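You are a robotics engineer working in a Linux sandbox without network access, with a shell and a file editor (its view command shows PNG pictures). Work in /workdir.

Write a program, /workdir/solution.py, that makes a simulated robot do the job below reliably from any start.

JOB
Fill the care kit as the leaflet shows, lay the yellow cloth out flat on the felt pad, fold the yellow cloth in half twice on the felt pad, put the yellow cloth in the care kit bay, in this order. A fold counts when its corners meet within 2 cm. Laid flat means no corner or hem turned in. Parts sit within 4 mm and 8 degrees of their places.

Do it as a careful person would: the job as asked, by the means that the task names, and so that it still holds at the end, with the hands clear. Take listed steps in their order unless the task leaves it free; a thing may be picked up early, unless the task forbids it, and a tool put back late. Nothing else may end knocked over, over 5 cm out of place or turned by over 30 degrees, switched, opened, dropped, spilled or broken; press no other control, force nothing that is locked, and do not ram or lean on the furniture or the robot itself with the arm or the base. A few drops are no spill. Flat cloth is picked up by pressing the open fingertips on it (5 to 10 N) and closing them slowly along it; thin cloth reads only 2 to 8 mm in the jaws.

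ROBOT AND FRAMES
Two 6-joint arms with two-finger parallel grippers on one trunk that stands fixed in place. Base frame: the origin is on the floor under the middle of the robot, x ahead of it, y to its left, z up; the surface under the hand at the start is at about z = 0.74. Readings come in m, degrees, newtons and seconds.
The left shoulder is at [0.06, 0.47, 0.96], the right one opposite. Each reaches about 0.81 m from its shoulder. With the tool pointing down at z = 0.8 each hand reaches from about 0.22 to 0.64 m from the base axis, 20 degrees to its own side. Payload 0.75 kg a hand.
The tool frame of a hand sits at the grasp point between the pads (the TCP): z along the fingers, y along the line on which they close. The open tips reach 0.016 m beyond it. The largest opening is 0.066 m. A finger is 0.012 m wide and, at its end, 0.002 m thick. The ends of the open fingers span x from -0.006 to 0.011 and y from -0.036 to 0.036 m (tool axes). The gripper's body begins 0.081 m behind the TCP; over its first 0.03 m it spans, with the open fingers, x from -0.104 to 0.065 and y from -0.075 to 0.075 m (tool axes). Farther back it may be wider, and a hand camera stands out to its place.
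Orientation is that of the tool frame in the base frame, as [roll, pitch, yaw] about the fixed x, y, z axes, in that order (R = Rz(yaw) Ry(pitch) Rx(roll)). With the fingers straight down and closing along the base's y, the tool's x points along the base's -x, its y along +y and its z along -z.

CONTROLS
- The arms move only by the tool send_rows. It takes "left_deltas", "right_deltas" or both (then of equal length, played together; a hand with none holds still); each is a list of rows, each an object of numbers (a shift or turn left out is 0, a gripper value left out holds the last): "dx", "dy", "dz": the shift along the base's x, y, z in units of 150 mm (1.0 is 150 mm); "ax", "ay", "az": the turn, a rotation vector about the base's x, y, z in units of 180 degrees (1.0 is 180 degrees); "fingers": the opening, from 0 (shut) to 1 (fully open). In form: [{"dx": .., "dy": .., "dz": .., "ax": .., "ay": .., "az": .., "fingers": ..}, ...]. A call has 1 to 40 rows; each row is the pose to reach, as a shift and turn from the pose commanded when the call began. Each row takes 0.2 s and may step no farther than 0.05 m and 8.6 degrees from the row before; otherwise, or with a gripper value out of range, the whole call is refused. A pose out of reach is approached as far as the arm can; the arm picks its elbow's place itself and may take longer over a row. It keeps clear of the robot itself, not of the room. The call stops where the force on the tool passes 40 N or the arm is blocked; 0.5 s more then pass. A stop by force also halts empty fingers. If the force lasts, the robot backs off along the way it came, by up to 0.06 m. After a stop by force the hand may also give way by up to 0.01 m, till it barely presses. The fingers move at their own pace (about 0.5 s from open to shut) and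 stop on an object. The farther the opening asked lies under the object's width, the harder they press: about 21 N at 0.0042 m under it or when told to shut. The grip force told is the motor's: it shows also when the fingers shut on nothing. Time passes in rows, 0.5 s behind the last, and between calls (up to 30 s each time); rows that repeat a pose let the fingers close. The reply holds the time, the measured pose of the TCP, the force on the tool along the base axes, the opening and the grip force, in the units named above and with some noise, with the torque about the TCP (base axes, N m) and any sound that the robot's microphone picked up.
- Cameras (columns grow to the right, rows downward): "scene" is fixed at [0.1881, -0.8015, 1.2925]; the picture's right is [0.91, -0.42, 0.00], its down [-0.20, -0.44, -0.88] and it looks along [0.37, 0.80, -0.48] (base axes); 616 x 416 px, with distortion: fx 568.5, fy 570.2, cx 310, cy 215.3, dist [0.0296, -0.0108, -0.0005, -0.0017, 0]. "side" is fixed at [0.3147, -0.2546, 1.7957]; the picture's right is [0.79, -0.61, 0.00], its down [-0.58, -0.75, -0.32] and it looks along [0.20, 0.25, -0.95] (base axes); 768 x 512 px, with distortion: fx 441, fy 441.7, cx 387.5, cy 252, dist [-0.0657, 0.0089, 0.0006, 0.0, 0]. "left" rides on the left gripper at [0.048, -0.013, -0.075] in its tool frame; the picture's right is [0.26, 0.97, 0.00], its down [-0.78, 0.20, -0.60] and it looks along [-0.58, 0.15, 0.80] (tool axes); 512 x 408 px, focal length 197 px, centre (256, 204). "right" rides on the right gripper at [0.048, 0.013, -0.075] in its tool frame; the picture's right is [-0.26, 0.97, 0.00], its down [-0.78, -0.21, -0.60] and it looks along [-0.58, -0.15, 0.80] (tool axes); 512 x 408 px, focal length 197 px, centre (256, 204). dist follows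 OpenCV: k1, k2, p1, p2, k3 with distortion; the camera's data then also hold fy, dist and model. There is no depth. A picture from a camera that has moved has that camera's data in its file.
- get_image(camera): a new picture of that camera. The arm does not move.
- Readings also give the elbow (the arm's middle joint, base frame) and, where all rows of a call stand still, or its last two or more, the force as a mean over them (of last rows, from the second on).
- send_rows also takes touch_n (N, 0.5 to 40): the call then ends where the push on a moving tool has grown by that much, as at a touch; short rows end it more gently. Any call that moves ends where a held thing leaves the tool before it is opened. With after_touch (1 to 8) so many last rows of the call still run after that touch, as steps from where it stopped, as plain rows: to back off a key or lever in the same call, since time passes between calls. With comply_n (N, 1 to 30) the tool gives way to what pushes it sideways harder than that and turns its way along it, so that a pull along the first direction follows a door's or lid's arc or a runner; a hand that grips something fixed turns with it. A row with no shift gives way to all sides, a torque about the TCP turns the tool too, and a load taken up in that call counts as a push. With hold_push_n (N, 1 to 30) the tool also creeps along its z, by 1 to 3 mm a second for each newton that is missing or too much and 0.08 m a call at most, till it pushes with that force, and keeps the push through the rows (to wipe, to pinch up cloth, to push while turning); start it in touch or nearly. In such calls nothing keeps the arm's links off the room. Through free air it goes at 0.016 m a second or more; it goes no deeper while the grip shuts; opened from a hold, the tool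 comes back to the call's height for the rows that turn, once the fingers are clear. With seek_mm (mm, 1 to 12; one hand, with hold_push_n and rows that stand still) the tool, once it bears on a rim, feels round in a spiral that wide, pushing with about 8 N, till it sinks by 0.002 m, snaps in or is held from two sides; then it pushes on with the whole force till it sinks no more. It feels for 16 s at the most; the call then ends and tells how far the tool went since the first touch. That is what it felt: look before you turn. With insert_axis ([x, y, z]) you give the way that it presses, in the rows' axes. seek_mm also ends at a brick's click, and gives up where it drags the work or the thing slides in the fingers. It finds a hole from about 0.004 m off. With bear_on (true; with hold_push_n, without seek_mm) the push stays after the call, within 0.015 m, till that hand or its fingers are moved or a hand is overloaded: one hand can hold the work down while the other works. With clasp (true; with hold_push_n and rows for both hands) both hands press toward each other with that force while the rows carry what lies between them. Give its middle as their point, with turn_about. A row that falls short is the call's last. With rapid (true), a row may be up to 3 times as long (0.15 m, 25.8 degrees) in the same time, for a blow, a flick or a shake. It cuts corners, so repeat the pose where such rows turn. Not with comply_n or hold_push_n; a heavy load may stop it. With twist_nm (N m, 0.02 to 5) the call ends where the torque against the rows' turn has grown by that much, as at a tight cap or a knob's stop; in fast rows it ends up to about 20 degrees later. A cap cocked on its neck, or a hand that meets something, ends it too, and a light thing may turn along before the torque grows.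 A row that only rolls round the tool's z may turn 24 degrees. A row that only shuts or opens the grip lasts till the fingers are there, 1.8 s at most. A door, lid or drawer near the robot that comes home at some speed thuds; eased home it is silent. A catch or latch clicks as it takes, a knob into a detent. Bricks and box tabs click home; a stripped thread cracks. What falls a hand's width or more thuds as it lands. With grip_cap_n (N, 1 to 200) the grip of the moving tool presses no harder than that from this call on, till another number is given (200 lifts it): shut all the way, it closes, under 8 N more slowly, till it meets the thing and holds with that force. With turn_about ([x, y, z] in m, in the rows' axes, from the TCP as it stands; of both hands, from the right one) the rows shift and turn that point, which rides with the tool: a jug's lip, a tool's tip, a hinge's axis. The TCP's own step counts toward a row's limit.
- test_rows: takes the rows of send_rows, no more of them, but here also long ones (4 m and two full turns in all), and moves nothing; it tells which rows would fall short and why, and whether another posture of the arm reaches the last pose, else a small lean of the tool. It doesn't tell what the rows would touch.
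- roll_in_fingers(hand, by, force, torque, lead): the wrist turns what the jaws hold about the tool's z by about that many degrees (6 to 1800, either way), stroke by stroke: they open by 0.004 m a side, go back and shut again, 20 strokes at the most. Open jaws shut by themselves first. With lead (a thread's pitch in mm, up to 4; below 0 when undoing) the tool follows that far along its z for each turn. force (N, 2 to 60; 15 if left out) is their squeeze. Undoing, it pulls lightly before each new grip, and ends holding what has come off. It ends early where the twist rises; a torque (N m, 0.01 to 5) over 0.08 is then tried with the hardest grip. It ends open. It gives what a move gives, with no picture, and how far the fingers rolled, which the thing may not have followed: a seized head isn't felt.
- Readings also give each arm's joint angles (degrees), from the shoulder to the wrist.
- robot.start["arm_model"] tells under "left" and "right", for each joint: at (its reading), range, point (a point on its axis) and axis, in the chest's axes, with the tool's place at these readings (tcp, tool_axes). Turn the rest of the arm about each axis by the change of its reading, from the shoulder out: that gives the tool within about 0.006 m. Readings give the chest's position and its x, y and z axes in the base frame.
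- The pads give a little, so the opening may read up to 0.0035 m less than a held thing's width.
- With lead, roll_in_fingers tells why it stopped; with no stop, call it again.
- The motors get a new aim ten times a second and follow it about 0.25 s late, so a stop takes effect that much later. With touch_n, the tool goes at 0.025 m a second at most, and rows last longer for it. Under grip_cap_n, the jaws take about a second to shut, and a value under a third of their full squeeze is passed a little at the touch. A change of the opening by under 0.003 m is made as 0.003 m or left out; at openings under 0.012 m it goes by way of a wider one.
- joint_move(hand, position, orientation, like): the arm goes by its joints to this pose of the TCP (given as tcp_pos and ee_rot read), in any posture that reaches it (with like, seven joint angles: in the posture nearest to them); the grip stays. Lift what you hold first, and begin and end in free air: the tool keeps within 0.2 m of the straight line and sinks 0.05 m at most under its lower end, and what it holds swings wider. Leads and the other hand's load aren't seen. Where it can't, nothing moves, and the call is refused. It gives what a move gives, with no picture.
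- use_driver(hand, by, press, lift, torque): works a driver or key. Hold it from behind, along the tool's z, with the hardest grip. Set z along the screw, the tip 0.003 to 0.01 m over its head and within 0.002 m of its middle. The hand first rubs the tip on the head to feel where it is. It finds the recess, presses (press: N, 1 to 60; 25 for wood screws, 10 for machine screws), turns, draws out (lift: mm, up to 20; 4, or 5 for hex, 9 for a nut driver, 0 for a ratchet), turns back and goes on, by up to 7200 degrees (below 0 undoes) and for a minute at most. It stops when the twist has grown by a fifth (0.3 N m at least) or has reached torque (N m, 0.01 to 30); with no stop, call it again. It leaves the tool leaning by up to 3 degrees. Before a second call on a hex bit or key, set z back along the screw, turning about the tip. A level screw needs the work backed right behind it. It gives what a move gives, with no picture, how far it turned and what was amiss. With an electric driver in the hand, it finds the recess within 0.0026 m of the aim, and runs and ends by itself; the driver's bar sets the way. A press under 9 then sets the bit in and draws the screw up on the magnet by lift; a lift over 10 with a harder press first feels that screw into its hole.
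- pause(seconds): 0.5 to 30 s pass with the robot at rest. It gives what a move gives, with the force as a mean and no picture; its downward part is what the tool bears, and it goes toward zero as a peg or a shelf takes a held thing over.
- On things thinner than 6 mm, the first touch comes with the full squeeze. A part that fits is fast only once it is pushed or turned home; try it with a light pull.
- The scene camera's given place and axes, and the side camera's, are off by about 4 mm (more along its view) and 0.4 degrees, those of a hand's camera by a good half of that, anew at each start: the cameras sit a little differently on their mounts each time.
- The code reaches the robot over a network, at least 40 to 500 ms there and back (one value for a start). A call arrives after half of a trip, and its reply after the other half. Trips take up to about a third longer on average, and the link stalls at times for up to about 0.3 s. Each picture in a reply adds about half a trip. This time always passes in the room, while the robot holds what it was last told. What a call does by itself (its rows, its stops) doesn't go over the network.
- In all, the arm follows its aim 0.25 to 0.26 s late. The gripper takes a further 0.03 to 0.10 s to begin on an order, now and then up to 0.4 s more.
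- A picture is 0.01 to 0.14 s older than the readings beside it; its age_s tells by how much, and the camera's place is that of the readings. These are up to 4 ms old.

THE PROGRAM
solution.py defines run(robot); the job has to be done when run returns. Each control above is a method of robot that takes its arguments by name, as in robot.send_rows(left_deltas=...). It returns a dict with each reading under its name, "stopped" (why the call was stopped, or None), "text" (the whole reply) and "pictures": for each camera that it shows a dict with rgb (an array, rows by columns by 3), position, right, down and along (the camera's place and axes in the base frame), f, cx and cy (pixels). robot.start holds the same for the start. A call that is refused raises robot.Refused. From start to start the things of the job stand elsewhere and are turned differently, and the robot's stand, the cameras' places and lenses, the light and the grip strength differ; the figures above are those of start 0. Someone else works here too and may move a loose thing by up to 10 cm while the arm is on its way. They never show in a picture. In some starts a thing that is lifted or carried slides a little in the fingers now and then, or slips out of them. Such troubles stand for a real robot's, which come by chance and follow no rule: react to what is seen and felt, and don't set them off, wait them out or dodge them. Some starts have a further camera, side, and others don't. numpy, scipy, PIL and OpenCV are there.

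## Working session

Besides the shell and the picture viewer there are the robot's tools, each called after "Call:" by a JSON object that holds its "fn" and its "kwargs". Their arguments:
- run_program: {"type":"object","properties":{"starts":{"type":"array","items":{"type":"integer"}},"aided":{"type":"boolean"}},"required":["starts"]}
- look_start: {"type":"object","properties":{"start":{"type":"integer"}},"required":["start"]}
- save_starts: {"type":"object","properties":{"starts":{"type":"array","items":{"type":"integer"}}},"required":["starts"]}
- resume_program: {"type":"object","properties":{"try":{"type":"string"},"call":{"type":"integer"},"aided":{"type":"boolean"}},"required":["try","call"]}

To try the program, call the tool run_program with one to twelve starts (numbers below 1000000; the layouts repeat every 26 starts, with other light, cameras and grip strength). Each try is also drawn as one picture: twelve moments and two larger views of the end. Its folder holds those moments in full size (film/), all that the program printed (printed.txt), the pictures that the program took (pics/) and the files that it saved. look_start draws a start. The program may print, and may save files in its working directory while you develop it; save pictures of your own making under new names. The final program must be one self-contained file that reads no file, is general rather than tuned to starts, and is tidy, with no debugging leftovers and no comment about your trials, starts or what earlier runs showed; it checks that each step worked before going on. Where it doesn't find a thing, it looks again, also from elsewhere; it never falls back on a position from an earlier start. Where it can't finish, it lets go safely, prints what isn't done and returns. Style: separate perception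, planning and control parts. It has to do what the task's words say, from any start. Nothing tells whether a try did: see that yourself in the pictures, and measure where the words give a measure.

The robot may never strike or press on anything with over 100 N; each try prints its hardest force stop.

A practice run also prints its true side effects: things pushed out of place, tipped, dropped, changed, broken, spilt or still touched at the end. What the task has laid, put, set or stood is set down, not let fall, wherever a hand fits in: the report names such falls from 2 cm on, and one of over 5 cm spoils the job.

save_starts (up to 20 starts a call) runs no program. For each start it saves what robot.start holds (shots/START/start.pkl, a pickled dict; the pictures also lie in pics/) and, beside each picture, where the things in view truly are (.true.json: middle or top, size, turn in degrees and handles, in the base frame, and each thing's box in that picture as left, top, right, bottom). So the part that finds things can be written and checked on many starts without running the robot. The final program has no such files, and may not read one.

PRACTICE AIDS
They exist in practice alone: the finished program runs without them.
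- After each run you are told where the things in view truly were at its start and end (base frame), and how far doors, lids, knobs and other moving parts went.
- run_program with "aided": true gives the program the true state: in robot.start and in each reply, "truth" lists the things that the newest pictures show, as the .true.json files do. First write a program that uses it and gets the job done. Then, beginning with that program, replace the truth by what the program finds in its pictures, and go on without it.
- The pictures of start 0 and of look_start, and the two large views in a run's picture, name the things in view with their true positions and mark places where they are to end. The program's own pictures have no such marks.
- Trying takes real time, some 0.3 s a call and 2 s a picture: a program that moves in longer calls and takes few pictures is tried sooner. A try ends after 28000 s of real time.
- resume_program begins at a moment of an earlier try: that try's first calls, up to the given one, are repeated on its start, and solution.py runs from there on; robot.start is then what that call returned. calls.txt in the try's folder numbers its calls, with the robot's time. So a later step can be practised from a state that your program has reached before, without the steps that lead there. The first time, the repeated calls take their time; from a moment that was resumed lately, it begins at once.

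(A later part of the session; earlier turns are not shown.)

Call:
{"fn": "run_program", "kwargs": {"starts": [156,157,158,159,160,161,162,169,164,172,166,174], "aided": true}}

```text
start 156: the program ran to its end; ended at 374 s after 169 calls; force stops 0; side effects: none; picture: runs/149_start156/film.png
truly, at the start (base frame, m): care kit tray middle [0.501, -0.112, 0.753], turned -95.0 degrees; small oil bottle middle [0.746, -0.207, 0.783], turned -114.0 degrees; beeswax tin middle [0.707, -0.355, 0.752], turned -89.0 degrees; round wax dauber middle [0.672, -0.287, 0.776], turned -94.0 degrees; cork rubbing block middle [0.628, -0.389, 0.756], turned -110.0 degrees; cream filler stick middle [0.456, -0.35, 0.774], turned -77.0 degrees; orange filler stick middle [0.485, -0.291, 0.774], turned -77.0 degrees; red filler stick middle [0.496, -0.34, 0.774], turned -77.0 degrees; black filler stick middle [0.444, -0.301, 0.774], turned -77.0 degrees; yellow cloth middle [0.54, 0.24, 0.763], its own corners [[0.505, 0.229, 0.744], [0.56, 0.159, 0.744], [0.48, 0.21, 0.769], [0.612, 0.332, 0.748]], 20% lying open; felt pad top [0.555, 0.215, 0.743], turned -90.0 degrees; care kit bay top [0.448, -0.107, 0.746], turned -95.0 degrees
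truly, at the end (base frame, m): care kit tray middle [0.501, -0.112, 0.753], turned -95.0 degrees; small oil bottle middle [0.746, -0.207, 0.783], turned -114.0 degrees; beeswax tin middle [0.707, -0.355, 0.752], turned -89.0 degrees; round wax dauber middle [0.672, -0.287, 0.776], turned -94.0 degrees; cork rubbing block middle [0.628, -0.389, 0.756], turned -110.0 degrees; cream filler stick middle [0.456, -0.35, 0.774], turned -77.0 degrees; orange filler stick middle [0.485, -0.291, 0.774], turned -77.0 degrees; red filler stick middle [0.496, -0.34, 0.774], turned -77.0 degrees; black filler stick middle [0.444, -0.301, 0.774], turned -77.0 degrees; yellow cloth middle [0.539, 0.18, 0.744], its own corners [[0.663, 0.034, 0.753], [0.685, 0.309, 0.744], [0.41, 0.328, 0.749], [0.396, 0.052, 0.745]], 100% lying open; felt pad top [0.555, 0.215, 0.743], turned -90.0 degrees; care kit bay top [0.448, -0.107, 0.746], turned -95.0 degrees; wax stick block middle [0.47, -0.32, 0.749], turned -77.0 degrees
time up
real 710 sim 373.4 calls 169 pics 46

start 157: the program ran to its end; ended at 802 s after 410 calls; force stops 0; side effects: ck cloth is still touched; picture: runs/149_start157/film.png
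truly, at the start (base frame, m): care kit tray middle [0.507, -0.142, 0.753], turned -90.0 degrees; small oil bottle middle [0.735, -0.321, 0.783], turned -107.0 degrees; beeswax tin middle [0.681, -0.426, 0.752], turned -116.0 degrees; round wax dauber middle [0.59, -0.329, 0.776], turned -96.0 degrees; cork rubbing block middle [0.611, -0.442, 0.756], turned -103.0 degrees; cream filler stick middle [0.459, -0.397, 0.774], turned -86.0 degrees; orange filler stick middle [0.497, -0.344, 0.774], turned -86.0 degrees; red filler stick middle [0.501, -0.394, 0.774], turned -86.0 degrees; black filler stick middle [0.455, -0.347, 0.774], turned -86.0 degrees; yellow cloth middle [0.539, 0.19, 0.763], its own corners [[0.505, 0.179, 0.744], [0.56, 0.109, 0.744], [0.48, 0.16, 0.769], [0.612, 0.282, 0.748]], 20% lying open; felt pad top [0.555, 0.165, 0.743], turned -90.0 degrees; care kit bay top [0.453, -0.143, 0.746], turned -90.0 degrees; wax stick block middle [0.478, -0.37, 0.749], turned -86.0 degrees
truly, at the end (base frame, m): care kit tray middle [0.507, -0.142, 0.753], turned -90.0 degrees; small oil bottle middle [0.735, -0.321, 0.783], turned -107.0 degrees; beeswax tin middle [0.681, -0.426, 0.752], turned -116.0 degrees; round wax dauber middle [0.59, -0.329, 0.776], turned -96.0 degrees; cork rubbing block middle [0.611, -0.442, 0.756], turned -103.0 degrees; cream filler stick middle [0.459, -0.397, 0.774], turned -86.0 degrees; orange filler stick middle [0.497, -0.344, 0.774], turned -86.0 degrees; red filler stick middle [0.501, -0.394, 0.774], turned -86.0 degrees; black filler stick middle [0.455, -0.347, 0.774], turned -86.0 degrees; yellow cloth middle [0.352, 0.189, 0.811], its own corners [[0.346, 0.049, 0.747], [0.338, 0.178, 0.741], [0.322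, 0.306, 0.863], [0.323, 0.167, 0.806]], 22% lying open; felt pad top [0.555, 0.165, 0.743], turned -90.0 degrees; care kit bay top [0.453, -0.143, 0.746], turned -90.0 degrees
time up
real 1498 sim 802.2 calls 410 pics 86

start 158: the program ran to its end; ended at 336 s after 184 calls; force stops 0; side effects: none; picture: runs/149_start158/film.png
truly, at the start (base frame, m): care kit tray middle [0.493, -0.066, 0.753], turned -86.0 degrees; small oil bottle middle [0.761, -0.21, 0.783], turned -106.0 degrees; beeswax tin middle [0.686, -0.246, 0.752], turned -94.0 degrees; round wax dauber middle [0.613, -0.239, 0.776], turned -73.0 degrees; cork rubbing block middle [0.578, -0.328, 0.756], turned -51.0 degrees; cream filler stick middle [0.425, -0.289, 0.774], turned -64.0 degrees; orange filler stick middle [0.44, -0.225, 0.774], turned -64.0 degrees; red filler stick middle [0.462, -0.27, 0.774], turned -64.0 degrees; black filler stick middle [0.403, -0.244, 0.774], turned -64.0 degrees; yellow cloth middle [0.54, 0.29, 0.763], its own corners [[0.505, 0.279, 0.744], [0.56, 0.209, 0.744], [0.48, 0.26, 0.769], [0.612, 0.382, 0.748]], 20% lying open; felt pad top [0.555, 0.265, 0.743], turned -90.0 degrees; care kit bay top [0.439, -0.07, 0.746], turned -86.0 degrees; orange pocket tape middle [0.248, -1.06, 0.753], turned -90.0 degrees; blue marking crayon middle [0.31, -1.07, 0.748], turned -90.0 degrees
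truly, at the end (base frame, m): care kit tray middle [0.493, -0.066, 0.753], turned -86.0 degrees; small oil bottle middle [0.761, -0.21, 0.783], turned -106.0 degrees; beeswax tin middle [0.686, -0.246, 0.752], turned -94.0 degrees; round wax dauber middle [0.613, -0.239, 0.776], turned -73.0 degrees; cork rubbing block middle [0.578, -0.328, 0.756], turned -51.0 degrees; cream filler stick middle [0.425, -0.289, 0.774], turned -64.0 degrees; orange filler stick middle [0.44, -0.225, 0.774], turned -64.0 degrees; red filler stick middle [0.462, -0.27, 0.774], turned -64.0 degrees; black filler stick middle [0.403, -0.244, 0.774], turned -64.0 degrees; yellow cloth middle [0.545, 0.245, 0.745], its own corners [[0.656, 0.082, 0.749], [0.686, 0.345, 0.755], [0.433, 0.403, 0.744], [0.386, 0.136, 0.744]], 99% lying open; felt pad top [0.555, 0.265, 0.743], turned -90.0 degrees; care kit bay top [0.439, -0.07, 0.746], turned -86.0 degrees; wax stick block middle [0.433, -0.257, 0.749], turned -64.0 degrees
time up
real 661 sim 336.1 calls 184 pics 50

start 159: the program ran to its end; ended at 799 s after 422 calls; force stops 0; side effects: ck cloth is still touched; picture: runs/149_start159/film.png
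truly, at the start (base frame, m): care kit tray middle [0.575, 0.036, 0.753], turned -89.0 degrees; small oil bottle middle [0.692, -0.1, 0.783], turned -89.0 degrees; beeswax tin middle [0.664, -0.164, 0.752], turned -72.0 degrees; round wax dauber middle [0.494, -0.096, 0.776], turned -114.0 degrees; cork rubbing block middle [0.558, -0.234, 0.756], turned -62.0 degrees; cream filler stick middle [0.345, -0.166, 0.774], turned -97.0 degrees; orange filler stick middle [0.392, -0.121, 0.774], turned -97.0 degrees; red filler stick middle [0.387, -0.171, 0.774], turned -97.0 degrees; black filler stick middle [0.351, -0.116, 0.774], turned -97.0 degrees; yellow cloth middle [0.539, 0.39, 0.763], its own corners [[0.505, 0.379, 0.744], [0.56, 0.309, 0.744], [0.48, 0.36, 0.769], [0.612, 0.482, 0.748]], 20% lying open; felt pad top [0.555, 0.365, 0.743], turned -90.0 degrees; care kit bay top [0.521, 0.035, 0.746], turned -89.0 degrees; blue marking crayon middle [0.31, -0.97, 0.748], turned -90.0 degrees; orange pocket tape middle [0.248, -0.96, 0.753], turned -90.0 degrees; red pocket level middle [0.36, -1.01, 0.755], turned -90.0 degrees; yellow zigzag rule middle [0.415, -1.01, 0.751], turned -90.0 degrees
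truly, at the end (base frame, m): care kit tray middle [0.575, 0.036, 0.753], turned -89.0 degrees; small oil bottle middle [0.692, -0.1, 0.783], turned -89.0 degrees; beeswax tin middle [0.664, -0.164, 0.752], turned -72.0 degrees; round wax dauber middle [0.494, -0.096, 0.776], turned -114.0 degrees; cork rubbing block middle [0.558, -0.234, 0.756], turned -62.0 degrees; cream filler stick middle [0.345, -0.166, 0.774], turned -97.0 degrees; orange filler stick middle [0.392, -0.121, 0.774], turned -97.0 degrees; red filler stick middle [0.387, -0.171, 0.774], turned -97.0 degrees; black filler stick middle [0.351, -0.116, 0.774], turned -97.0 degrees; yellow cloth middle [0.314, 0.202, 0.797], its own corners [[0.336, 0.174, 0.741], [0.302, 0.292, 0.87], [0.304, 0.211, 0.741], [0.28, 0.051, 0.742]], 31% lying open; felt pad top [0.555, 0.365, 0.743], turned -90.0 degrees; care kit bay top [0.521, 0.035, 0.746], turned -89.0 degrees; wax stick block middle [0.369, -0.143, 0.749], turned -97.0 degrees
time up
real 1430 sim 799.1 calls 422 pics 89

start 160: the program ran to its end; ended at 731 s after 368 calls; force stops 0; side effects: ck cloth is still touched; picture: runs/149_start160/film.png
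truly, at the start (base frame, m): care kit tray middle [0.479, -0.076, 0.753], turned -89.0 degrees; small oil bottle middle [0.715, -0.227, 0.783], turned -78.0 degrees; beeswax tin middle [0.737, -0.296, 0.752], turned -79.0 degrees; round wax dauber middle [0.702, -0.158, 0.776], turned -101.0 degrees; cork rubbing block middle [0.639, -0.267, 0.756], turned -125.0 degrees; cream filler stick middle [0.465, -0.304, 0.774], turned -91.0 degrees; orange filler stick middle [0.508, -0.255, 0.774], turned -91.0 degrees; red filler stick middle [0.507, -0.305, 0.774], turned -91.0 degrees; black filler stick middle [0.466, -0.254, 0.774], turned -91.0 degrees; yellow cloth middle [0.539, 0.29, 0.763], its own corners [[0.505, 0.279, 0.744], [0.56, 0.209, 0.744], [0.48, 0.26, 0.769], [0.612, 0.382, 0.748]], 20% lying open; felt pad top [0.555, 0.265, 0.743], turned -90.0 degrees; care kit bay top [0.425, -0.077, 0.746], turned -89.0 degrees; wax stick block middle [0.487, -0.279, 0.749], turned -91.0 degrees
truly, at the end (base frame, m): care kit tray middle [0.479, -0.076, 0.753], turned -89.0 degrees; small oil bottle middle [0.715, -0.227, 0.783], turned -78.0 degrees; beeswax tin middle [0.737, -0.296, 0.752], turned -79.0 degrees; round wax dauber middle [0.702, -0.158, 0.776], turned -101.0 degrees; cork rubbing block middle [0.639, -0.267, 0.756], turned -125.0 degrees; cream filler stick middle [0.465, -0.304, 0.774], turned -91.0 degrees; orange filler stick middle [0.508, -0.255, 0.774], turned -91.0 degrees; red filler stick middle [0.507, -0.305, 0.774], turned -91.0 degrees; black filler stick middle [0.466, -0.254, 0.774], turned -91.0 degrees; yellow cloth middle [0.359, 0.222, 0.752], its own corners [[0.33, 0.399, 0.747], [0.423, 0.235, 0.762], [0.321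, 0.086, 0.755], [0.466, 0.215, 0.786]], 40% lying open; felt pad top [0.555, 0.265, 0.743], turned -90.0 degrees; care kit bay top [0.425, -0.077, 0.746], turned -89.0 degrees; leaflet middle [0.848, 0.114, 0.873], turned -92.0 degrees; wax stick block middle [0.487, -0.279, 0.749], turned -91.0 degrees
time up
real 1476 sim 730.5 calls 368 pics 78

start 161: the program ran to its end; ended at 385 s after 160 calls; force stops 0; side effects: none; picture: runs/149_start161/film.png
truly, at the start (base frame, m): care kit tray middle [0.518, -0.095, 0.753], turned -93.0 degrees; small oil bottle middle [0.682, -0.248, 0.783], turned -70.0 degrees; beeswax tin middle [0.628, -0.343, 0.752], turned -80.0 degrees; round wax dauber middle [0.541, -0.276, 0.776], turned -91.0 degrees; cork rubbing block middle [0.523, -0.351, 0.756], turned -86.0 degrees; cream filler stick middle [0.42, -0.332, 0.774], turned -96.0 degrees; orange filler stick middle [0.466, -0.286, 0.774], turned -96.0 degrees; red filler stick middle [0.461, -0.336, 0.774], turned -96.0 degrees; black filler stick middle [0.425, -0.282, 0.774], turned -96.0 degrees; yellow cloth middle [0.54, 0.24, 0.763], its own corners [[0.505, 0.229, 0.744], [0.56, 0.159, 0.744], [0.48, 0.21, 0.769], [0.612, 0.332, 0.748]], 20% lying open; felt pad top [0.555, 0.215, 0.743], turned -90.0 degrees; care kit bay top [0.464, -0.092, 0.746], turned -93.0 degrees; wax stick block middle [0.443, -0.309, 0.749], turned -96.0 degrees
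truly, at the end (base frame, m): care kit tray middle [0.518, -0.095, 0.753], turned -93.0 degrees; small oil bottle middle [0.682, -0.248, 0.783], turned -70.0 degrees; beeswax tin middle [0.628, -0.343, 0.752], turned -80.0 degrees; round wax dauber middle [0.541, -0.276, 0.776], turned -91.0 degrees; cork rubbing block middle [0.523, -0.351, 0.756], turned -86.0 degrees; cream filler stick middle [0.42, -0.332, 0.774], turned -96.0 degrees; orange filler stick middle [0.466, -0.286, 0.774], turned -96.0 degrees; red filler stick middle [0.461, -0.336, 0.774], turned -96.0 degrees; black filler stick middle [0.425, -0.282, 0.774], turned -96.0 degrees; yellow cloth middle [0.533, 0.183, 0.745], its own corners [[0.406, 0.328, 0.75], [0.677, 0.311, 0.746], [0.661, 0.033, 0.745], [0.386, 0.057, 0.744]], 100% lying open; felt pad top [0.555, 0.215, 0.743], turned -90.0 degrees; care kit bay top [0.464, -0.092, 0.746], turned -93.0 degrees; wax stick block middle [0.443, -0.309, 0.749], turned -96.0 degrees
time up
real 807 sim 384.5 calls 160 pics 44

start 162: the program ran to its end; ended at 318 s after 156 calls; force stops 0; side effects: none; picture: runs/149_start162/film.png
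truly, at the start (base frame, m): care kit tray middle [0.545, -0.154, 0.753], turned -90.0 degrees; small oil bottle middle [0.753, -0.283, 0.783], turned -113.0 degrees; beeswax tin middle [0.691, -0.365, 0.752], turned -61.0 degrees; round wax dauber middle [0.595, -0.332, 0.776], turned -106.0 degrees; cork rubbing block middle [0.56, -0.396, 0.756], turned -77.0 degrees; cream filler stick middle [0.454, -0.367, 0.774], turned -66.0 degrees; orange filler stick middle [0.472, -0.304, 0.774], turned -66.0 degrees; red filler stick middle [0.492, -0.349, 0.774], turned -66.0 degrees; black filler stick middle [0.434, -0.321, 0.774], turned -66.0 degrees; yellow cloth middle [0.539, 0.19, 0.763], its own corners [[0.505, 0.179, 0.744], [0.56, 0.109, 0.744], [0.48, 0.16, 0.769], [0.612, 0.282, 0.748]], 20% lying open; felt pad top [0.555, 0.165, 0.743], turned -90.0 degrees; care kit bay top [0.491, -0.154, 0.746], turned -90.0 degrees; wax stick block middle [0.463, -0.335, 0.749], turned -66.0 degrees
truly, at the end (base frame, m): care kit tray middle [0.545, -0.154, 0.753], turned -90.0 degrees; small oil bottle middle [0.753, -0.283, 0.783], turned -113.0 degrees; beeswax tin middle [0.691, -0.365, 0.752], turned -61.0 degrees; round wax dauber middle [0.595, -0.332, 0.776], turned -106.0 degrees; cork rubbing block middle [0.56, -0.396, 0.756], turned -77.0 degrees; cream filler stick middle [0.454, -0.367, 0.774], turned -66.0 degrees; orange filler stick middle [0.472, -0.304, 0.774], turned -66.0 degrees; red filler stick middle [0.492, -0.349, 0.774], turned -66.0 degrees; black filler stick middle [0.434, -0.321, 0.774], turned -66.0 degrees; yellow cloth middle [0.536, 0.139, 0.745], its own corners [[0.661, -0.004, 0.755], [0.667, 0.264, 0.761], [0.413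, 0.273, 0.761], [0.392, 0.01, 0.744]], 98% lying open; felt pad top [0.555, 0.165, 0.743], turned -90.0 degrees; care kit bay top [0.491, -0.154, 0.746], turned -90.0 degrees; wax stick block middle [0.463, -0.335, 0.749], turned -66.0 degrees
time up
real 639 sim 317.5 calls 156 pics 43

start 169: the program ran to its end; ended at 373 s after 191 calls; force stops 0; side effects: none; picture: runs/149_start169/film.png
truly, at the start (base frame, m): care kit tray middle [0.562, -0.122, 0.753], turned -91.0 degrees; small oil bottle middle [0.792, -0.271, 0.783], turned -71.0 degrees; beeswax tin middle [0.707, -0.3, 0.752], turned -73.0 degrees; round wax dauber middle [0.603, -0.283, 0.776], turned -112.0 degrees; cork rubbing block middle [0.562, -0.363, 0.756], turned -119.0 degrees; cream filler stick middle [0.415, -0.337, 0.774], turned -74.0 degrees; orange filler stick middle [0.441, -0.277, 0.774], turned -74.0 degrees; red filler stick middle [0.455, -0.325, 0.774], turned -74.0 degrees; black filler stick middle [0.401, -0.289, 0.774], turned -74.0 degrees; yellow cloth middle [0.589, 0.24, 0.763], its own corners [[0.555, 0.229, 0.744], [0.61, 0.159, 0.744], [0.53, 0.21, 0.769], [0.662, 0.332, 0.748]], 20% lying open; felt pad top [0.605, 0.215, 0.743], turned -90.0 degrees; care kit bay top [0.508, -0.122, 0.746], turned -91.0 degrees; wax stick block middle [0.428, -0.307, 0.749], turned -74.0 degrees
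truly, at the end (base frame, m): care kit tray middle [0.562, -0.122, 0.753], turned -91.0 degrees; small oil bottle middle [0.792, -0.271, 0.783], turned -71.0 degrees; beeswax tin middle [0.707, -0.3, 0.752], turned -73.0 degrees; round wax dauber middle [0.603, -0.283, 0.776], turned -112.0 degrees; cork rubbing block middle [0.562, -0.363, 0.756], turned -119.0 degrees; cream filler stick middle [0.415, -0.337, 0.774], turned -74.0 degrees; orange filler stick middle [0.441, -0.277, 0.774], turned -74.0 degrees; red filler stick middle [0.455, -0.325, 0.774], turned -74.0 degrees; black filler stick middle [0.401, -0.289, 0.774], turned -74.0 degrees; yellow cloth middle [0.588, 0.186, 0.745], its own corners [[0.705, 0.036, 0.754], [0.73, 0.306, 0.744], [0.465, 0.336, 0.746], [0.439, 0.065, 0.744]], 99% lying open; felt pad top [0.605, 0.215, 0.743], turned -90.0 degrees; care kit bay top [0.508, -0.122, 0.746], turned -91.0 degrees; wax stick block middle [0.428, -0.307, 0.749], turned -74.0 degrees
time up
real 729 sim 372.5 calls 191 pics 52

start 164: the program ran to its end; ended at 316 s after 178 calls; force stops 0; side effects: none; picture: runs/149_start164/film.png
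truly, at the start (base frame, m): care kit tray middle [0.501, -0.068, 0.753], turned -88.0 degrees; small oil bottle middle [0.675, -0.223, 0.783], turned -107.0 degrees; beeswax tin middle [0.674, -0.322, 0.752], turned -101.0 degrees; round wax dauber middle [0.491, -0.203, 0.776], turned -105.0 degrees; cork rubbing block middle [0.581, -0.309, 0.756], turned -119.0 degrees; cream filler stick middle [0.392, -0.267, 0.774], turned -87.0 degrees; orange filler stick middle [0.432, -0.215, 0.774], turned -87.0 degrees; red filler stick middle [0.434, -0.265, 0.774], turned -87.0 degrees; black filler stick middle [0.39, -0.217, 0.774], turned -87.0 degrees; yellow cloth middle [0.539, 0.29, 0.763], its own corners [[0.505, 0.279, 0.744], [0.56, 0.209, 0.744], [0.48, 0.26, 0.769], [0.612, 0.382, 0.748]], 20% lying open; felt pad top [0.555, 0.265, 0.743], turned -90.0 degrees; care kit bay top [0.447, -0.069, 0.746], turned -88.0 degrees; orange pocket tape middle [0.248, -1.06, 0.753], turned -90.0 degrees; blue marking crayon middle [0.31, -1.07, 0.748], turned -90.0 degrees
truly, at the end (base frame, m): care kit tray middle [0.501, -0.068, 0.753], turned -88.0 degrees; small oil bottle middle [0.675, -0.223, 0.783], turned -107.0 degrees; beeswax tin middle [0.674, -0.322, 0.752], turned -101.0 degrees; round wax dauber middle [0.491, -0.203, 0.776], turned -105.0 degrees; cork rubbing block middle [0.581, -0.309, 0.756], turned -119.0 degrees; cream filler stick middle [0.392, -0.267, 0.774], turned -87.0 degrees; orange filler stick middle [0.432, -0.215, 0.774], turned -87.0 degrees; red filler stick middle [0.434, -0.265, 0.774], turned -87.0 degrees; black filler stick middle [0.39, -0.217, 0.774], turned -87.0 degrees; yellow cloth middle [0.544, 0.244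, 0.745], its own corners [[0.427, 0.393, 0.75], [0.69, 0.36, 0.747], [0.658, 0.085, 0.745], [0.39, 0.132, 0.746]], 97% lying open; felt pad top [0.555, 0.265, 0.743], turned -90.0 degrees; care kit bay top [0.447, -0.069, 0.746], turned -88.0 degrees; wax stick block middle [0.412, -0.241, 0.749], turned -87.0 degrees
time up
real 693 sim 315.8 calls 178 pics 49

start 172: the program ran to its end; ended at 382 s after 197 calls; force stops 0; side effects: none; picture: runs/149_start172/film.png
truly, at the start (base frame, m): care kit tray middle [0.515, -0.061, 0.753], turned -85.0 degrees; small oil bottle middle [0.727, -0.144, 0.783], turned -94.0 degrees; beeswax tin middle [0.652, -0.327, 0.752], turned -58.0 degrees; round wax dauber middle [0.558, -0.222, 0.776], turned -66.0 degrees; cork rubbing block middle [0.557, -0.338, 0.756], turned -73.0 degrees; cream filler stick middle [0.39, -0.269, 0.774], turned -114.0 degrees; orange filler stick middle [0.448, -0.24, 0.774], turned -114.0 degrees; red filler stick middle [0.428, -0.286, 0.774], turned -114.0 degrees; black filler stick middle [0.41, -0.223, 0.774], turned -114.0 degrees; yellow cloth middle [0.539, 0.29, 0.763], its own corners [[0.505, 0.279, 0.744], [0.56, 0.209, 0.744], [0.48, 0.26, 0.769], [0.612, 0.382, 0.748]], 20% lying open; felt pad top [0.555, 0.265, 0.743], turned -90.0 degrees; care kit bay top [0.461, -0.066, 0.746], turned -85.0 degrees; wax stick block middle [0.419, -0.255, 0.749], turned -114.0 degrees
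truly, at the end (base frame, m): care kit tray middle [0.515, -0.061, 0.753], turned -85.0 degrees; small oil bottle middle [0.727, -0.144, 0.783], turned -94.0 degrees; beeswax tin middle [0.652, -0.327, 0.752], turned -58.0 degrees; round wax dauber middle [0.558, -0.222, 0.776], turned -66.0 degrees; cork rubbing block middle [0.557, -0.338, 0.756], turned -73.0 degrees; cream filler stick middle [0.39, -0.269, 0.774], turned -114.0 degrees; orange filler stick middle [0.448, -0.24, 0.774], turned -114.0 degrees; red filler stick middle [0.428, -0.286, 0.774], turned -114.0 degrees; black filler stick middle [0.41, -0.223, 0.774], turned -114.0 degrees; yellow cloth middle [0.537, 0.233, 0.745], its own corners [[0.409, 0.375, 0.751], [0.676, 0.358, 0.744], [0.66, 0.083, 0.744], [0.388, 0.115, 0.744]], 98% lying open; felt pad top [0.555, 0.265, 0.743], turned -90.0 degrees; care kit bay top [0.461, -0.066, 0.746], turned -85.0 degrees; wax stick block middle [0.419, -0.255, 0.749], turned -114.0 degrees
time up
real 824 sim 382.2 calls 197 pics 53

start 166: the program ran to its end; ended at 396 s after 194 calls; force stops 0; side effects: none; picture: runs/149_start166/film.png
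truly, at the start (base frame, m): care kit tray middle [0.482, -0.046, 0.753], turned -92.0 degrees; small oil bottle middle [0.753, -0.198, 0.783], turned -123.0 degrees; beeswax tin middle [0.671, -0.272, 0.752], turned -58.0 degrees; round wax dauber middle [0.525, -0.186, 0.776], turned -69.0 degrees; cork rubbing block middle [0.596, -0.218, 0.756], turned -68.0 degrees; cream filler stick middle [0.421, -0.313, 0.774], turned -56.0 degrees; orange filler stick middle [0.428, -0.248, 0.774], turned -56.0 degrees; red filler stick middle [0.456, -0.289, 0.774], turned -56.0 degrees; black filler stick middle [0.393, -0.271, 0.774], turned -56.0 degrees; yellow cloth middle [0.54, 0.29, 0.763], its own corners [[0.505, 0.279, 0.744], [0.56, 0.209, 0.744], [0.48, 0.26, 0.769], [0.612, 0.382, 0.748]], 20% lying open; felt pad top [0.555, 0.265, 0.743], turned -90.0 degrees; care kit bay top [0.428, -0.044, 0.746], turned -92.0 degrees; blue marking crayon middle [0.31, -1.07, 0.748], turned -90.0 degrees; orange pocket tape middle [0.248, -1.06, 0.753], turned -90.0 degrees; yellow zigzag rule middle [0.415, -1.11, 0.751], turned -90.0 degrees; red pocket level middle [0.36, -1.11, 0.755], turned -90.0 degrees
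truly, at the end (base frame, m): care kit tray middle [0.482, -0.046, 0.753], turned -92.0 degrees; small oil bottle middle [0.753, -0.198, 0.783], turned -123.0 degrees; beeswax tin middle [0.671, -0.272, 0.752], turned -58.0 degrees; round wax dauber middle [0.525, -0.186, 0.776], turned -69.0 degrees; cork rubbing block middle [0.596, -0.218, 0.756], turned -68.0 degrees; cream filler stick middle [0.421, -0.313, 0.774], turned -56.0 degrees; orange filler stick middle [0.428, -0.248, 0.774], turned -56.0 degrees; red filler stick middle [0.456, -0.289, 0.774], turned -56.0 degrees; black filler stick middle [0.393, -0.271, 0.774], turned -56.0 degrees; yellow cloth middle [0.552, 0.247, 0.745], its own corners [[0.452, 0.413, 0.747], [0.716, 0.349, 0.744], [0.65, 0.081, 0.744], [0.389, 0.148, 0.747]], 99% lying open; felt pad top [0.555, 0.265, 0.743], turned -90.0 degrees; care kit bay top [0.428, -0.044, 0.746], turned -92.0 degrees; wax stick block middle [0.424, -0.28, 0.749], turned -56.0 degrees
time up
real 808 sim 395.8 calls 194 pics 53

start 174: the program ran to its end; ended at 754 s after 406 calls; force stops 0; side effects: none; picture: runs/149_start174/film.png
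truly, at the start (base frame, m): care kit tray middle [0.472, -0.047, 0.753], turned -95.0 degrees; small oil bottle middle [0.695, -0.164, 0.783], turned -60.0 degrees; beeswax tin middle [0.711, -0.31, 0.752], turned -94.0 degrees; round wax dauber middle [0.688, -0.091, 0.776], turned -100.0 degrees; cork rubbing block middle [0.559, -0.27, 0.756], turned -55.0 degrees; cream filler stick middle [0.381, -0.264, 0.774], turned -115.0 degrees; orange filler stick middle [0.44, -0.236, 0.774], turned -115.0 degrees; red filler stick middle [0.419, -0.281, 0.774], turned -115.0 degrees; black filler stick middle [0.402, -0.218, 0.774], turned -115.0 degrees; yellow cloth middle [0.54, 0.29, 0.763], its own corners [[0.505, 0.279, 0.744], [0.56, 0.209, 0.744], [0.48, 0.26, 0.769], [0.612, 0.382, 0.748]], 20% lying open; felt pad top [0.555, 0.265, 0.743], turned -90.0 degrees; care kit bay top [0.419, -0.042, 0.746], turned -95.0 degrees; wax stick block middle [0.411, -0.25, 0.749], turned -115.0 degrees
truly, at the end (base frame, m): care kit tray middle [0.472, -0.047, 0.753], turned -95.0 degrees; small oil bottle middle [0.695, -0.164, 0.783], turned -60.0 degrees; beeswax tin middle [0.711, -0.31, 0.752], turned -94.0 degrees; round wax dauber middle [0.688, -0.091, 0.776], turned -100.0 degrees; cork rubbing block middle [0.559, -0.27, 0.756], turned -55.0 degrees; cream filler stick middle [0.381, -0.264, 0.774], turned -115.0 degrees; orange filler stick middle [0.44, -0.236, 0.774], turned -115.0 degrees; red filler stick middle [0.419, -0.281, 0.774], turned -115.0 degrees; black filler stick middle [0.402, -0.218, 0.774], turned -115.0 degrees; yellow cloth middle [0.529, 0.257, 0.745], its own corners [[0.383, 0.13, 0.746], [0.406, 0.392, 0.756], [0.673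, 0.383, 0.744], [0.65, 0.113, 0.754]], 97% lying open; felt pad top [0.555, 0.265, 0.743], turned -90.0 degrees; care kit bay top [0.419, -0.042, 0.746], turned -95.0 degrees; wax stick block middle [0.411, -0.25, 0.749], turned -115.0 degrees
time up
real 1416 sim 753.6 calls 406 pics 81
```

```bash
cd /workdir/runs; R=$(ls -d */ | tail -1 | cut -c1-3); for v in A B C D E F G H; do echo "== $v"; grep -h "^laid $v" ${R}_*/log.txt | cut -c8-150; done
```

```text
== A
0.81 [[17, 118, 21], [26, -128, 8], [262, 122, 5], [280, -148, 10]] [246, 246, 255, 271, 344, 374] [-45, 0, 0] [45, 0, 0]
0.85 [[18, 117, 19], [27, -126, 7], [281, 128, 4], [280, -149, 11]] [243, 254, 265, 277, 360, 373] [-45, 0, 0] [45, 0, 0]
0.85 [[31, 108, 0], [24, -127, 6], [267, 154, 4], [271, -124, 5]] [235, 240, 247, 278, 333, 372] [-44, -7, -19] [45, -8, 2]
0.86 [[28, 105, 1], [27, -128, 3], [268, 154, 4], [272, -124, 5]] [233, 245, 245, 278, 334, 371] [-44, -7, -19] [45, -8, 2]
0.88 [[31, 125, 13], [23, -128, 14], [284, 100, 14], [270, -169, 4]] [250, 254, 254, 269, 347, 379] [-45, 0, 0] [45, 0, 0]
0.87 [[29, 125, 11], [31, -134, 11], [284, 95, 15], [272, -172, 4]] [245, 257, 259, 267, 342, 384] [-45, 0, 0] [45, 0, 0]
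0.73 [[18, 129, 16], [25, -129, 6], [239, 126, 6], [233, -91, 1]] [212, 217, 221, 258, 308, 333] [-45, -6, -8] [45, -3, 2]
0.74 [[21, 132, 15], [25, -128, 8], [238, 128, 4], [231, -83, 1]] [210, 211, 217, 260, 300, 332] [-45, -6, -8] [45, -3, 2]
0.85 [[13, 125, 24], [10, -115, 3], [275, 123, 4], [263, -154, 6]] [241, 256, 262, 277, 356, 375] [-46, 0, 0] [45, 0, 0]
0.85 [[11, 126, 23], [11, -118, 3], [275, 121, 4], [264, -155, 4]] [245, 255, 265, 276, 356, 378] [-46, 0, 0] [45, 0, 0]
0.86 [[12, 134, 19], [15, -117, 1], [275, 133, 6], [267, -146, 5]] [252, 254, 263, 278, 360, 379] [-45, 0, 0] [45, 0, 0]
0.87 [[14, 133, 20], [15, -118, 1], [276, 133, 7], [268, -146, 5]] [252, 255, 262, 278, 362, 378] [-45, 0, 0] [45, 0, 0]
0.89 [[39, 105, 22], [21, -126, 21], [272, 109, 28], [272, -156, 12]] [232, 233, 253, 265, 344, 350] [-45, 0, 0] [45, 4, -1]
0.89 [[39, 106, 22], [23, -125, 21], [274, 124, 23], [274, -146, 14]] [232, 236, 252, 270, 345, 354] [-45, 0, 0] [45, 4, -1]
0.83 [[14, 114, 25], [21, -123, 1], [267, 129, 4], [280, -147, 1]] [239, 254, 261, 276, 353, 373] [-45, 0, 0] [45, 4, -2]
0.84 [[14, 111, 24], [25, -121, 2], [272, 127, 8], [280, -148, 1]] [233, 256, 259, 275, 350, 372] [-45, 0, 0] [45, 3, -2]
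0.87 [[12, 124, 19], [19, -121, 10], [276, 125, 4], [276, -151, 1]] [245, 259, 264, 276, 355, 382] [-45, 0, 0] [45, 3, -2]
0.87 [[11, 120, 19], [18, -122, 8], [276, 128, 4], [276, -148, 1]] [243, 260, 266, 276, 359, 378] [-45, 0, 0] [45, 3, -2]
0.81 [[13, 124, 21], [14, -121, 9], [260, 102, 4], [270, -142, 9]] [244, 245, 249, 257, 332, 370] [-45, 0, 0] [45, 0, 0]
0.87 [[11, 121, 18], [16, -118, 10], [270, 127, 4], [271, -144, 8]] [239, 257, 260, 271, 354, 371] [-45, 0, 0] [45, 0, 0]
0.82 [[17, 117, 18], [14, -110, 3], [273, 119, 4], [264, -147, 1]] [228, 252, 256, 266, 346, 362] [-45, 0, 0] [45, 4, 9]
0.81 [[16, 117, 18], [11, -111, 6], [272, 117, 4], [262, -147, 1]] [228, 253, 257, 264, 346, 361] [-45, 0, 0] [45, 5, 9]
0.9 [[18, 125, 19], [18, -129, 1], [284, 119, 4], [266, -157, 11]] [250, 255, 266, 276, 363, 376] [-45, 0, 0] [45, 0, 0]
0.89 [[19, 125, 17], [19, -130, 1], [271, 103, 4], [267, -159, 12]] [250, 253, 256, 263, 344, 377] [-45, 0, 0] [45, 0, 0]
== B
0.83 [[17, 117, 21], [26, -127, 8], [267, 127, 4], [280, -146, 11]] [244, 252, 255, 273, 351, 372] [-45, 0, 0] [45, 0, 0]
0.87 [[31, 108, 1], [24, -129, 4], [267, 151, 4], [272, -127, 4]] [237, 240, 248, 278, 336, 371] [-44, -7, -19] [45, -8, 2]
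0.88 [[31, 125, 13], [24, -127, 13], [283, 99, 15], [271, -168, 4]] [250, 252, 253, 267, 344, 379] [-45, 0, 0] [45, 0, 0]
0.74 [[20, 128, 14], [26, -129, 6], [238, 133, 8], [230, -91, 1]] [208, 218, 224, 257, 304, 337] [-45, -6, -8] [45, -3, 2]
0.85 [[9, 124, 25], [10, -116, 3], [273, 129, 6], [264, -147, 6]] [241, 256, 264, 276, 360, 372] [-45, 0, 0] [45, 0, 0]
0.85 [[11, 133, 20], [15, -116, 1], [274, 135, 6], [267, -144, 5]] [250, 254, 263, 278, 360, 378] [-45, 0, 0] [45, 0, 0]
0.87 [[39, 106, 21], [23, -125, 22], [270, 115, 29], [272, -147, 16]] [231, 232, 250, 262, 344, 344] [-45, 0, 0] [45, 3, -1]
0.78 [[10, 115, 24], [24, -119, 1], [229, 128, 5], [283, -135, 1]] [220, 235, 259, 268, 320, 371] [-45, 0, 0] [45, 3, -2]
0.87 [[12, 120, 20], [18, -123, 8], [278, 127, 4], [276, -148, 1]] [244, 259, 266, 275, 360, 378] [-45, 0, 0] [45, 3, -2]
0.81 [[12, 124, 21], [16, -119, 12], [260, 109, 4], [270, -133, 13]] [243, 243, 249, 255, 335, 364] [-45, 0, 0] [45, 0, 0]
0.81 [[16, 117, 17], [12, -110, 4], [272, 119, 4], [262, -147, 1]] [228, 252, 256, 266, 347, 361] [-45, 0, 0] [46, 4, 9]
0.9 [[19, 125, 21], [18, -130, 1], [285, 121, 4], [266, -156, 12]] [250, 256, 266, 277, 366, 374] [-45, 0, 0] [45, 0, 0]
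== C
0.85 [[16, 116, 21], [26, -127, 8], [281, 126, 4], [280, -150, 10]] [244, 255, 266, 276, 359, 375] [-45, 0, 0] [45, 0, 0]
0.84 [[27, 105, 1], [25, -126, 4], [266, 156, 4], [272, -121, 5]] [231, 244, 247, 277, 333, 371] [-44, -7, -20] [45, -8, 2]
0.85 [[29, 123, 19], [19, -129, 12], [269, 71, 9], [267, -166, 4]] [237, 246, 251, 252, 320, 375] [-45, 0, 0] [45, 0, 0]
0.83 [[15, 126, 17], [24, -128, 4], [264, 150, 9], [228, -92, 1]] [207, 244, 250, 254, 304, 367] [-45, -6, -8] [45, -3, 2]
0.85 [[10, 122, 24], [9, -118, 2], [273, 126, 6], [263, -151, 5]] [241, 256, 264, 277, 360, 373] [-46, 0, 0] [45, 0, 0]
0.85 [[13, 134, 20], [16, -116, 1], [274, 135, 7], [268, -143, 5]] [251, 254, 261, 277, 359, 377] [-45, 0, 0] [45, 0, 0]
0.88 [[39, 106, 21], [22, -125, 20], [273, 119, 25], [271, -148, 15]] [232, 234, 250, 267, 344, 350] [-45, 0, 0] [45, 4, -1]
0.78 [[10, 114, 25], [21, -122, 1], [231, 96, 4], [280, -138, 1]] [223, 238, 238, 259, 302, 370] [-45, 0, 0] [45, 4, -2]
0.87 [[10, 124, 19], [18, -125, 8], [275, 130, 4], [277, -146, 1]] [250, 260, 265, 276, 362, 380] [-45, 0, 0] [45, 3, -2]
0.88 [[11, 122, 19], [17, -119, 11], [270, 127, 4], [272, -139, 8]] [241, 256, 259, 266, 353, 369] [-45, 0, 0] [45, 0, 0]
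0.81 [[15, 117, 18], [11, -112, 5], [271, 117, 4], [261, -148, 1]] [229, 252, 257, 264, 346, 361] [-45, 0, 0] [45, 5, 9]
0.9 [[20, 124, 19], [20, -129, 1], [272, 105, 4], [266, -158, 12]] [249, 253, 254, 263, 344, 375] [-45, 0, 0] [45, 0, 0]
== D
0.85 [[17, 119, 19], [27, -127, 8], [281, 125, 4], [281, -152, 8]] [246, 255, 264, 277, 358, 379] [-45, 0, 0] [45, 0, 0]
0.84 [[28, 106, 1], [24, -127, 4], [267, 155, 4], [271, -122, 5]] [233, 244, 247, 277, 332, 373] [-44, -7, -19] [45, -8, 2]
0.87 [[31, 123, 18], [22, -129, 11], [282, 101, 15], [271, -166, 3]] [251, 252, 253, 267, 347, 376] [-45, 0, 0] [45, 0, 0]
0.78 [[17, 126, 16], [26, -128, 4], [265, 129, 4], [225, -90, 1]] [202, 223, 248, 254, 300, 350] [-45, -6, -8] [45, -3, 2]
0.85 [[11, 124, 23], [10, -118, 2], [275, 123, 4], [263, -154, 5]] [243, 255, 264, 277, 358, 375] [-46, 0, 0] [45, 0, 0]
0.85 [[15, 134, 21], [16, -116, 1], [275, 131, 6], [268, -148, 5]] [251, 254, 261, 278, 357, 379] [-45, 0, 0] [45, 0, 0]
0.88 [[39, 105, 23], [24, -127, 18], [275, 120, 24], [273, -149, 14]] [233, 236, 250, 269, 345, 352] [-45, 0, 0] [45, 4, -1]
0.86 [[9, 115, 24], [21, -122, 1], [268, 133, 7], [280, -143, 1]] [238, 260, 260, 275, 355, 374] [-45, 0, 0] [45, 3, -2]
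0.87 [[11, 122, 19], [20, -124, 7], [276, 124, 4], [276, -152, 1]] [247, 258, 265, 276, 356, 382] [-45, 0, 0] [45, 3, -2]
0.88 [[11, 122, 19], [16, -121, 9], [272, 126, 4], [270, -146, 9]] [243, 256, 261, 271, 355, 373] [-45, 0, 0] [45, 0, 0]
0.82 [[18, 119, 17], [13, -109, 4], [273, 117, 4], [262, -147, 1]] [229, 252, 256, 265, 345, 362] [-45, 0, 0] [45, 4, 9]
0.9 [[17, 124, 17], [18, -129, 1], [285, 118, 4], [265, -159, 11]] [250, 253, 268, 278, 364, 376] [-45, 0, 0] [45, 0, 0]
== E
0.87 [[17, 118, 20], [27, -126, 7], [281, 127, 4], [280, -148, 12]] [245, 254, 266, 275, 359, 374] [-45, 0, 0] [45, 0, 0]
0.85 [[16, 104, 1], [25, -128, 4], [266, 157, 4], [271, -120, 5]] [232, 246, 255, 277, 339, 374] [-44, -7, -19] [45, -8, 2]
0.88 [[30, 125, 16], [21, -128, 10], [282, 98, 15], [267, -169, 4]] [249, 253, 254, 268, 345, 378] [-45, 0, 0] [45, 0, 0]
0.74 [[19, 129, 15], [25, -128, 7], [246, 126, 6], [231, -83, 1]] [210, 210, 227, 257, 300, 337] [-45, -6, -8] [45, -3, 2]
0.82 [[10, 124, 23], [12, -124, 1], [255, 118, 4], [263, -156, 4]] [246, 249, 253, 274, 343, 377] [-46, 0, 0] [45, 0, 0]
0.85 [[15, 134, 20], [18, -119, 1], [275, 136, 6], [269, -143, 5]] [252, 254, 260, 278, 361, 376] [-45, 0, 0] [45, 0, 0]
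0.88 [[38, 106, 23], [23, -126, 19], [274, 123, 23], [273, -146, 15]] [233, 237, 251, 269, 345, 354] [-45, 0, 0] [45, 4, -1]
0.85 [[14, 113, 23], [19, -118, 1], [272, 130, 7], [280, -145, 1]] [233, 259, 262, 275, 354, 371] [-45, 0, 0] [45, 4, -2]
0.87 [[11, 123, 19], [19, -125, 8], [277, 126, 4], [278, -150, 1]] [249, 260, 266, 276, 360, 382] [-45, 0, 0] [45, 3, -2]
0.87 [[11, 124, 19], [16, -119, 13], [269, 128, 4], [270, -143, 9]] [243, 256, 259, 271, 354, 372] [-45, 0, 0] [45, 0, 0]
0.79 [[19, 117, 21], [14, -107, 3], [274, 122, 4], [255, -103, 5]] [225, 226, 242, 255, 323, 347] [-45, 0, 0] [45, 4, 9]
0.9 [[18, 125, 17], [18, -132, 1], [270, 103, 4], [267, -159, 11]] [251, 253, 258, 262, 345, 378] [-45, 0, 0] [45, 0, 0]
== F
0.84 [[16, 118, 19], [26, -126, 7], [266, 130, 4], [280, -144, 12]] [244, 252, 255, 274, 352, 372] [-45, 0, 0] [45, 0, 0]
0.84 [[32, 106, 1], [24, -127, 5], [268, 155, 4], [270, -122, 5]] [233, 241, 246, 277, 329, 373] [-44, -7, -20] [45, -7, 2]
0.88 [[32, 125, 18], [25, -127, 14], [284, 103, 15], [273, -165, 4]] [251, 252, 253, 268, 346, 377] [-45, 0, 0] [45, 0, 0]
0.74 [[20, 128, 15], [26, -129, 6], [239, 133, 9], [232, -82, 1]] [211, 215, 219, 257, 299, 337] [-45, -6, -8] [45, -3, 2]
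0.85 [[11, 125, 24], [13, -124, 2], [272, 128, 6], [263, -148, 7]] [250, 252, 262, 276, 362, 372] [-45, 0, 0] [45, 0, 0]
0.85 [[9, 133, 20], [17, -118, 1], [273, 141, 6], [271, -138, 4]] [252, 255, 264, 278, 363, 377] [-45, 0, 0] [45, 0, 0]
0.88 [[39, 106, 22], [23, -126, 18], [273, 123, 23], [272, -146, 15]] [233, 235, 250, 269, 343, 353] [-45, 0, 0] [45, 4, -1]
0.86 [[11, 113, 24], [21, -122, 1], [268, 134, 7], [283, -141, 1]] [236, 259, 262, 275, 355, 373] [-45, 0, 0] [45, 4, -2]
0.87 [[10, 122, 18], [18, -125, 8], [275, 129, 4], [275, -147, 1]] [248, 259, 265, 276, 361, 378] [-45, 0, 0] [45, 4, -2]
0.87 [[12, 125, 21], [16, -120, 10], [266, 116, 4], [270, -144, 9]] [245, 255, 256, 260, 344, 373] [-45, 0, 0] [45, 0, 0]
0.81 [[15, 117, 20], [12, -109, 3], [270, 122, 4], [259, -132, 1]] [227, 248, 253, 255, 346, 349] [-45, 0, 0] [46, 4, 9]
0.9 [[20, 125, 19], [18, -129, 1], [272, 107, 4], [266, -155, 12]] [250, 253, 255, 262, 346, 373] [-45, 0, 0] [45, 0, 0]
== G
0.85 [[18, 117, 18], [26, -127, 8], [281, 127, 4], [280, -149, 10]] [244, 255, 265, 276, 361, 373] [-45, 0, 0] [45, 0, 0]
0.84 [[32, 108, 0], [24, -127, 5], [267, 157, 4], [270, -121, 5]] [235, 240, 246, 278, 330, 374] [-44, -7, -19] [45, -8, 2]
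0.87 [[30, 125, 15], [19, -127, 11], [283, 98, 15], [266, -169, 4]] [251, 252, 254, 268, 347, 377] [-45, 0, 0] [45, 0, 0]
0.74 [[20, 130, 15], [26, -127, 5], [241, 122, 4], [232, -82, 1]] [204, 211, 222, 257, 301, 329] [-45, -5, -8] [45, -4, 2]
0.85 [[11, 124, 23], [10, -113, 3], [275, 123, 7], [262, -153, 7]] [238, 255, 264, 276, 355, 374] [-45, 0, 0] [45, 0, 0]
0.86 [[13, 131, 20], [18, -117, 1], [276, 134, 6], [269, -145, 5]] [249, 253, 263, 278, 359, 377] [-45, 0, 0] [45, 0, 0]
0.88 [[40, 106, 23], [20, -124, 22], [270, 108, 29], [272, -152, 13]] [230, 231, 254, 260, 341, 347] [-45, 0, 0] [45, 4, -1]
0.85 [[13, 112, 26], [25, -121, 1], [270, 135, 7], [283, -140, 1]] [235, 258, 259, 275, 354, 370] [-45, 0, 0] [45, 3, -2]
0.87 [[12, 124, 19], [18, -124, 9], [277, 127, 4], [276, -149, 1]] [248, 259, 265, 276, 361, 380] [-45, 0, 0] [45, 3, -2]
0.87 [[12, 124, 22], [16, -119, 10], [269, 121, 4], [270, -142, 10]] [243, 255, 258, 263, 349, 371] [-45, 0, 0] [45, 0, 0]
0.82 [[18, 116, 18], [14, -108, 3], [274, 122, 4], [265, -147, 1]] [225, 254, 256, 269, 347, 361] [-45, 0, 0] [45, 4, 9]
0.9 [[18, 126, 18], [17, -129, 1], [259, 94, 4], [267, -155, 10]] [243, 249, 252, 256, 329, 375] [-45, 0, 0] [45, 0, 0]
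== H
0.86 [[18, 118, 18], [25, -125, 7], [280, 131, 4], [279, -146, 11]] [243, 255, 264, 277, 362, 371] [-45, 0, 0] [45, 0, 0]
0.84 [[32, 107, 1], [23, -126, 7], [267, 155, 4], [270, -122, 5]] [233, 240, 247, 277, 330, 373] [-44, -7, -19] [45, -8, 2]
0.88 [[32, 124, 17], [19, -129, 13], [284, 100, 14], [267, -169, 4]] [251, 253, 253, 270, 350, 376] [-45, 0, 0] [45, 0, 0]
0.75 [[17, 129, 15], [25, -127, 5], [234, 134, 8], [237, -84, 1]] [216, 217, 218, 256, 306, 334] [-45, -6, -8] [45, -4, 2]
0.85 [[10, 124, 24], [9, -114, 3], [274, 124, 6], [262, -152, 6]] [239, 256, 264, 277, 357, 373] [-45, 0, 0] [45, 0, 0]
0.86 [[11, 130, 20], [14, -117, 1], [275, 133, 6], [266, -146, 5]] [248, 254, 264, 278, 361, 376] [-45, 0, 0] [45, 0, 0]
0.88 [[40, 105, 21], [20, -125, 21], [264, 104, 32], [272, -151, 14]] [224, 231, 253, 256, 335, 346] [-45, 0, 0] [45, 4, -1]
0.86 [[13, 111, 23], [27, -123, 1], [271, 133, 9], [283, -141, 1]] [235, 257, 259, 275, 354, 370] [-45, 0, 0] [45, 3, -2]
0.87 [[12, 121, 19], [18, -124, 8], [278, 127, 4], [276, -149, 1]] [246, 259, 266, 276, 361, 379] [-45, 0, 0] [45, 3, -2]
0.85 [[13, 125, 20], [15, -120, 11], [264, 110, 4], [271, -141, 9]] [245, 251, 253, 257, 339, 371] [-45, 0, 0] [45, 0, 0]
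0.82 [[17, 117, 20], [15, -109, 4], [274, 122, 4], [265, -147, 1]] [227, 253, 257, 269, 347, 363] [-44, 0, 0] [45, 4, 9]
0.91 [[17, 124, 21], [18, -130, 1], [282, 123, 4], [266, -154, 11]] [249, 255, 266, 277, 366, 373] [-45, 0, 0] [45, 0, 0]
```

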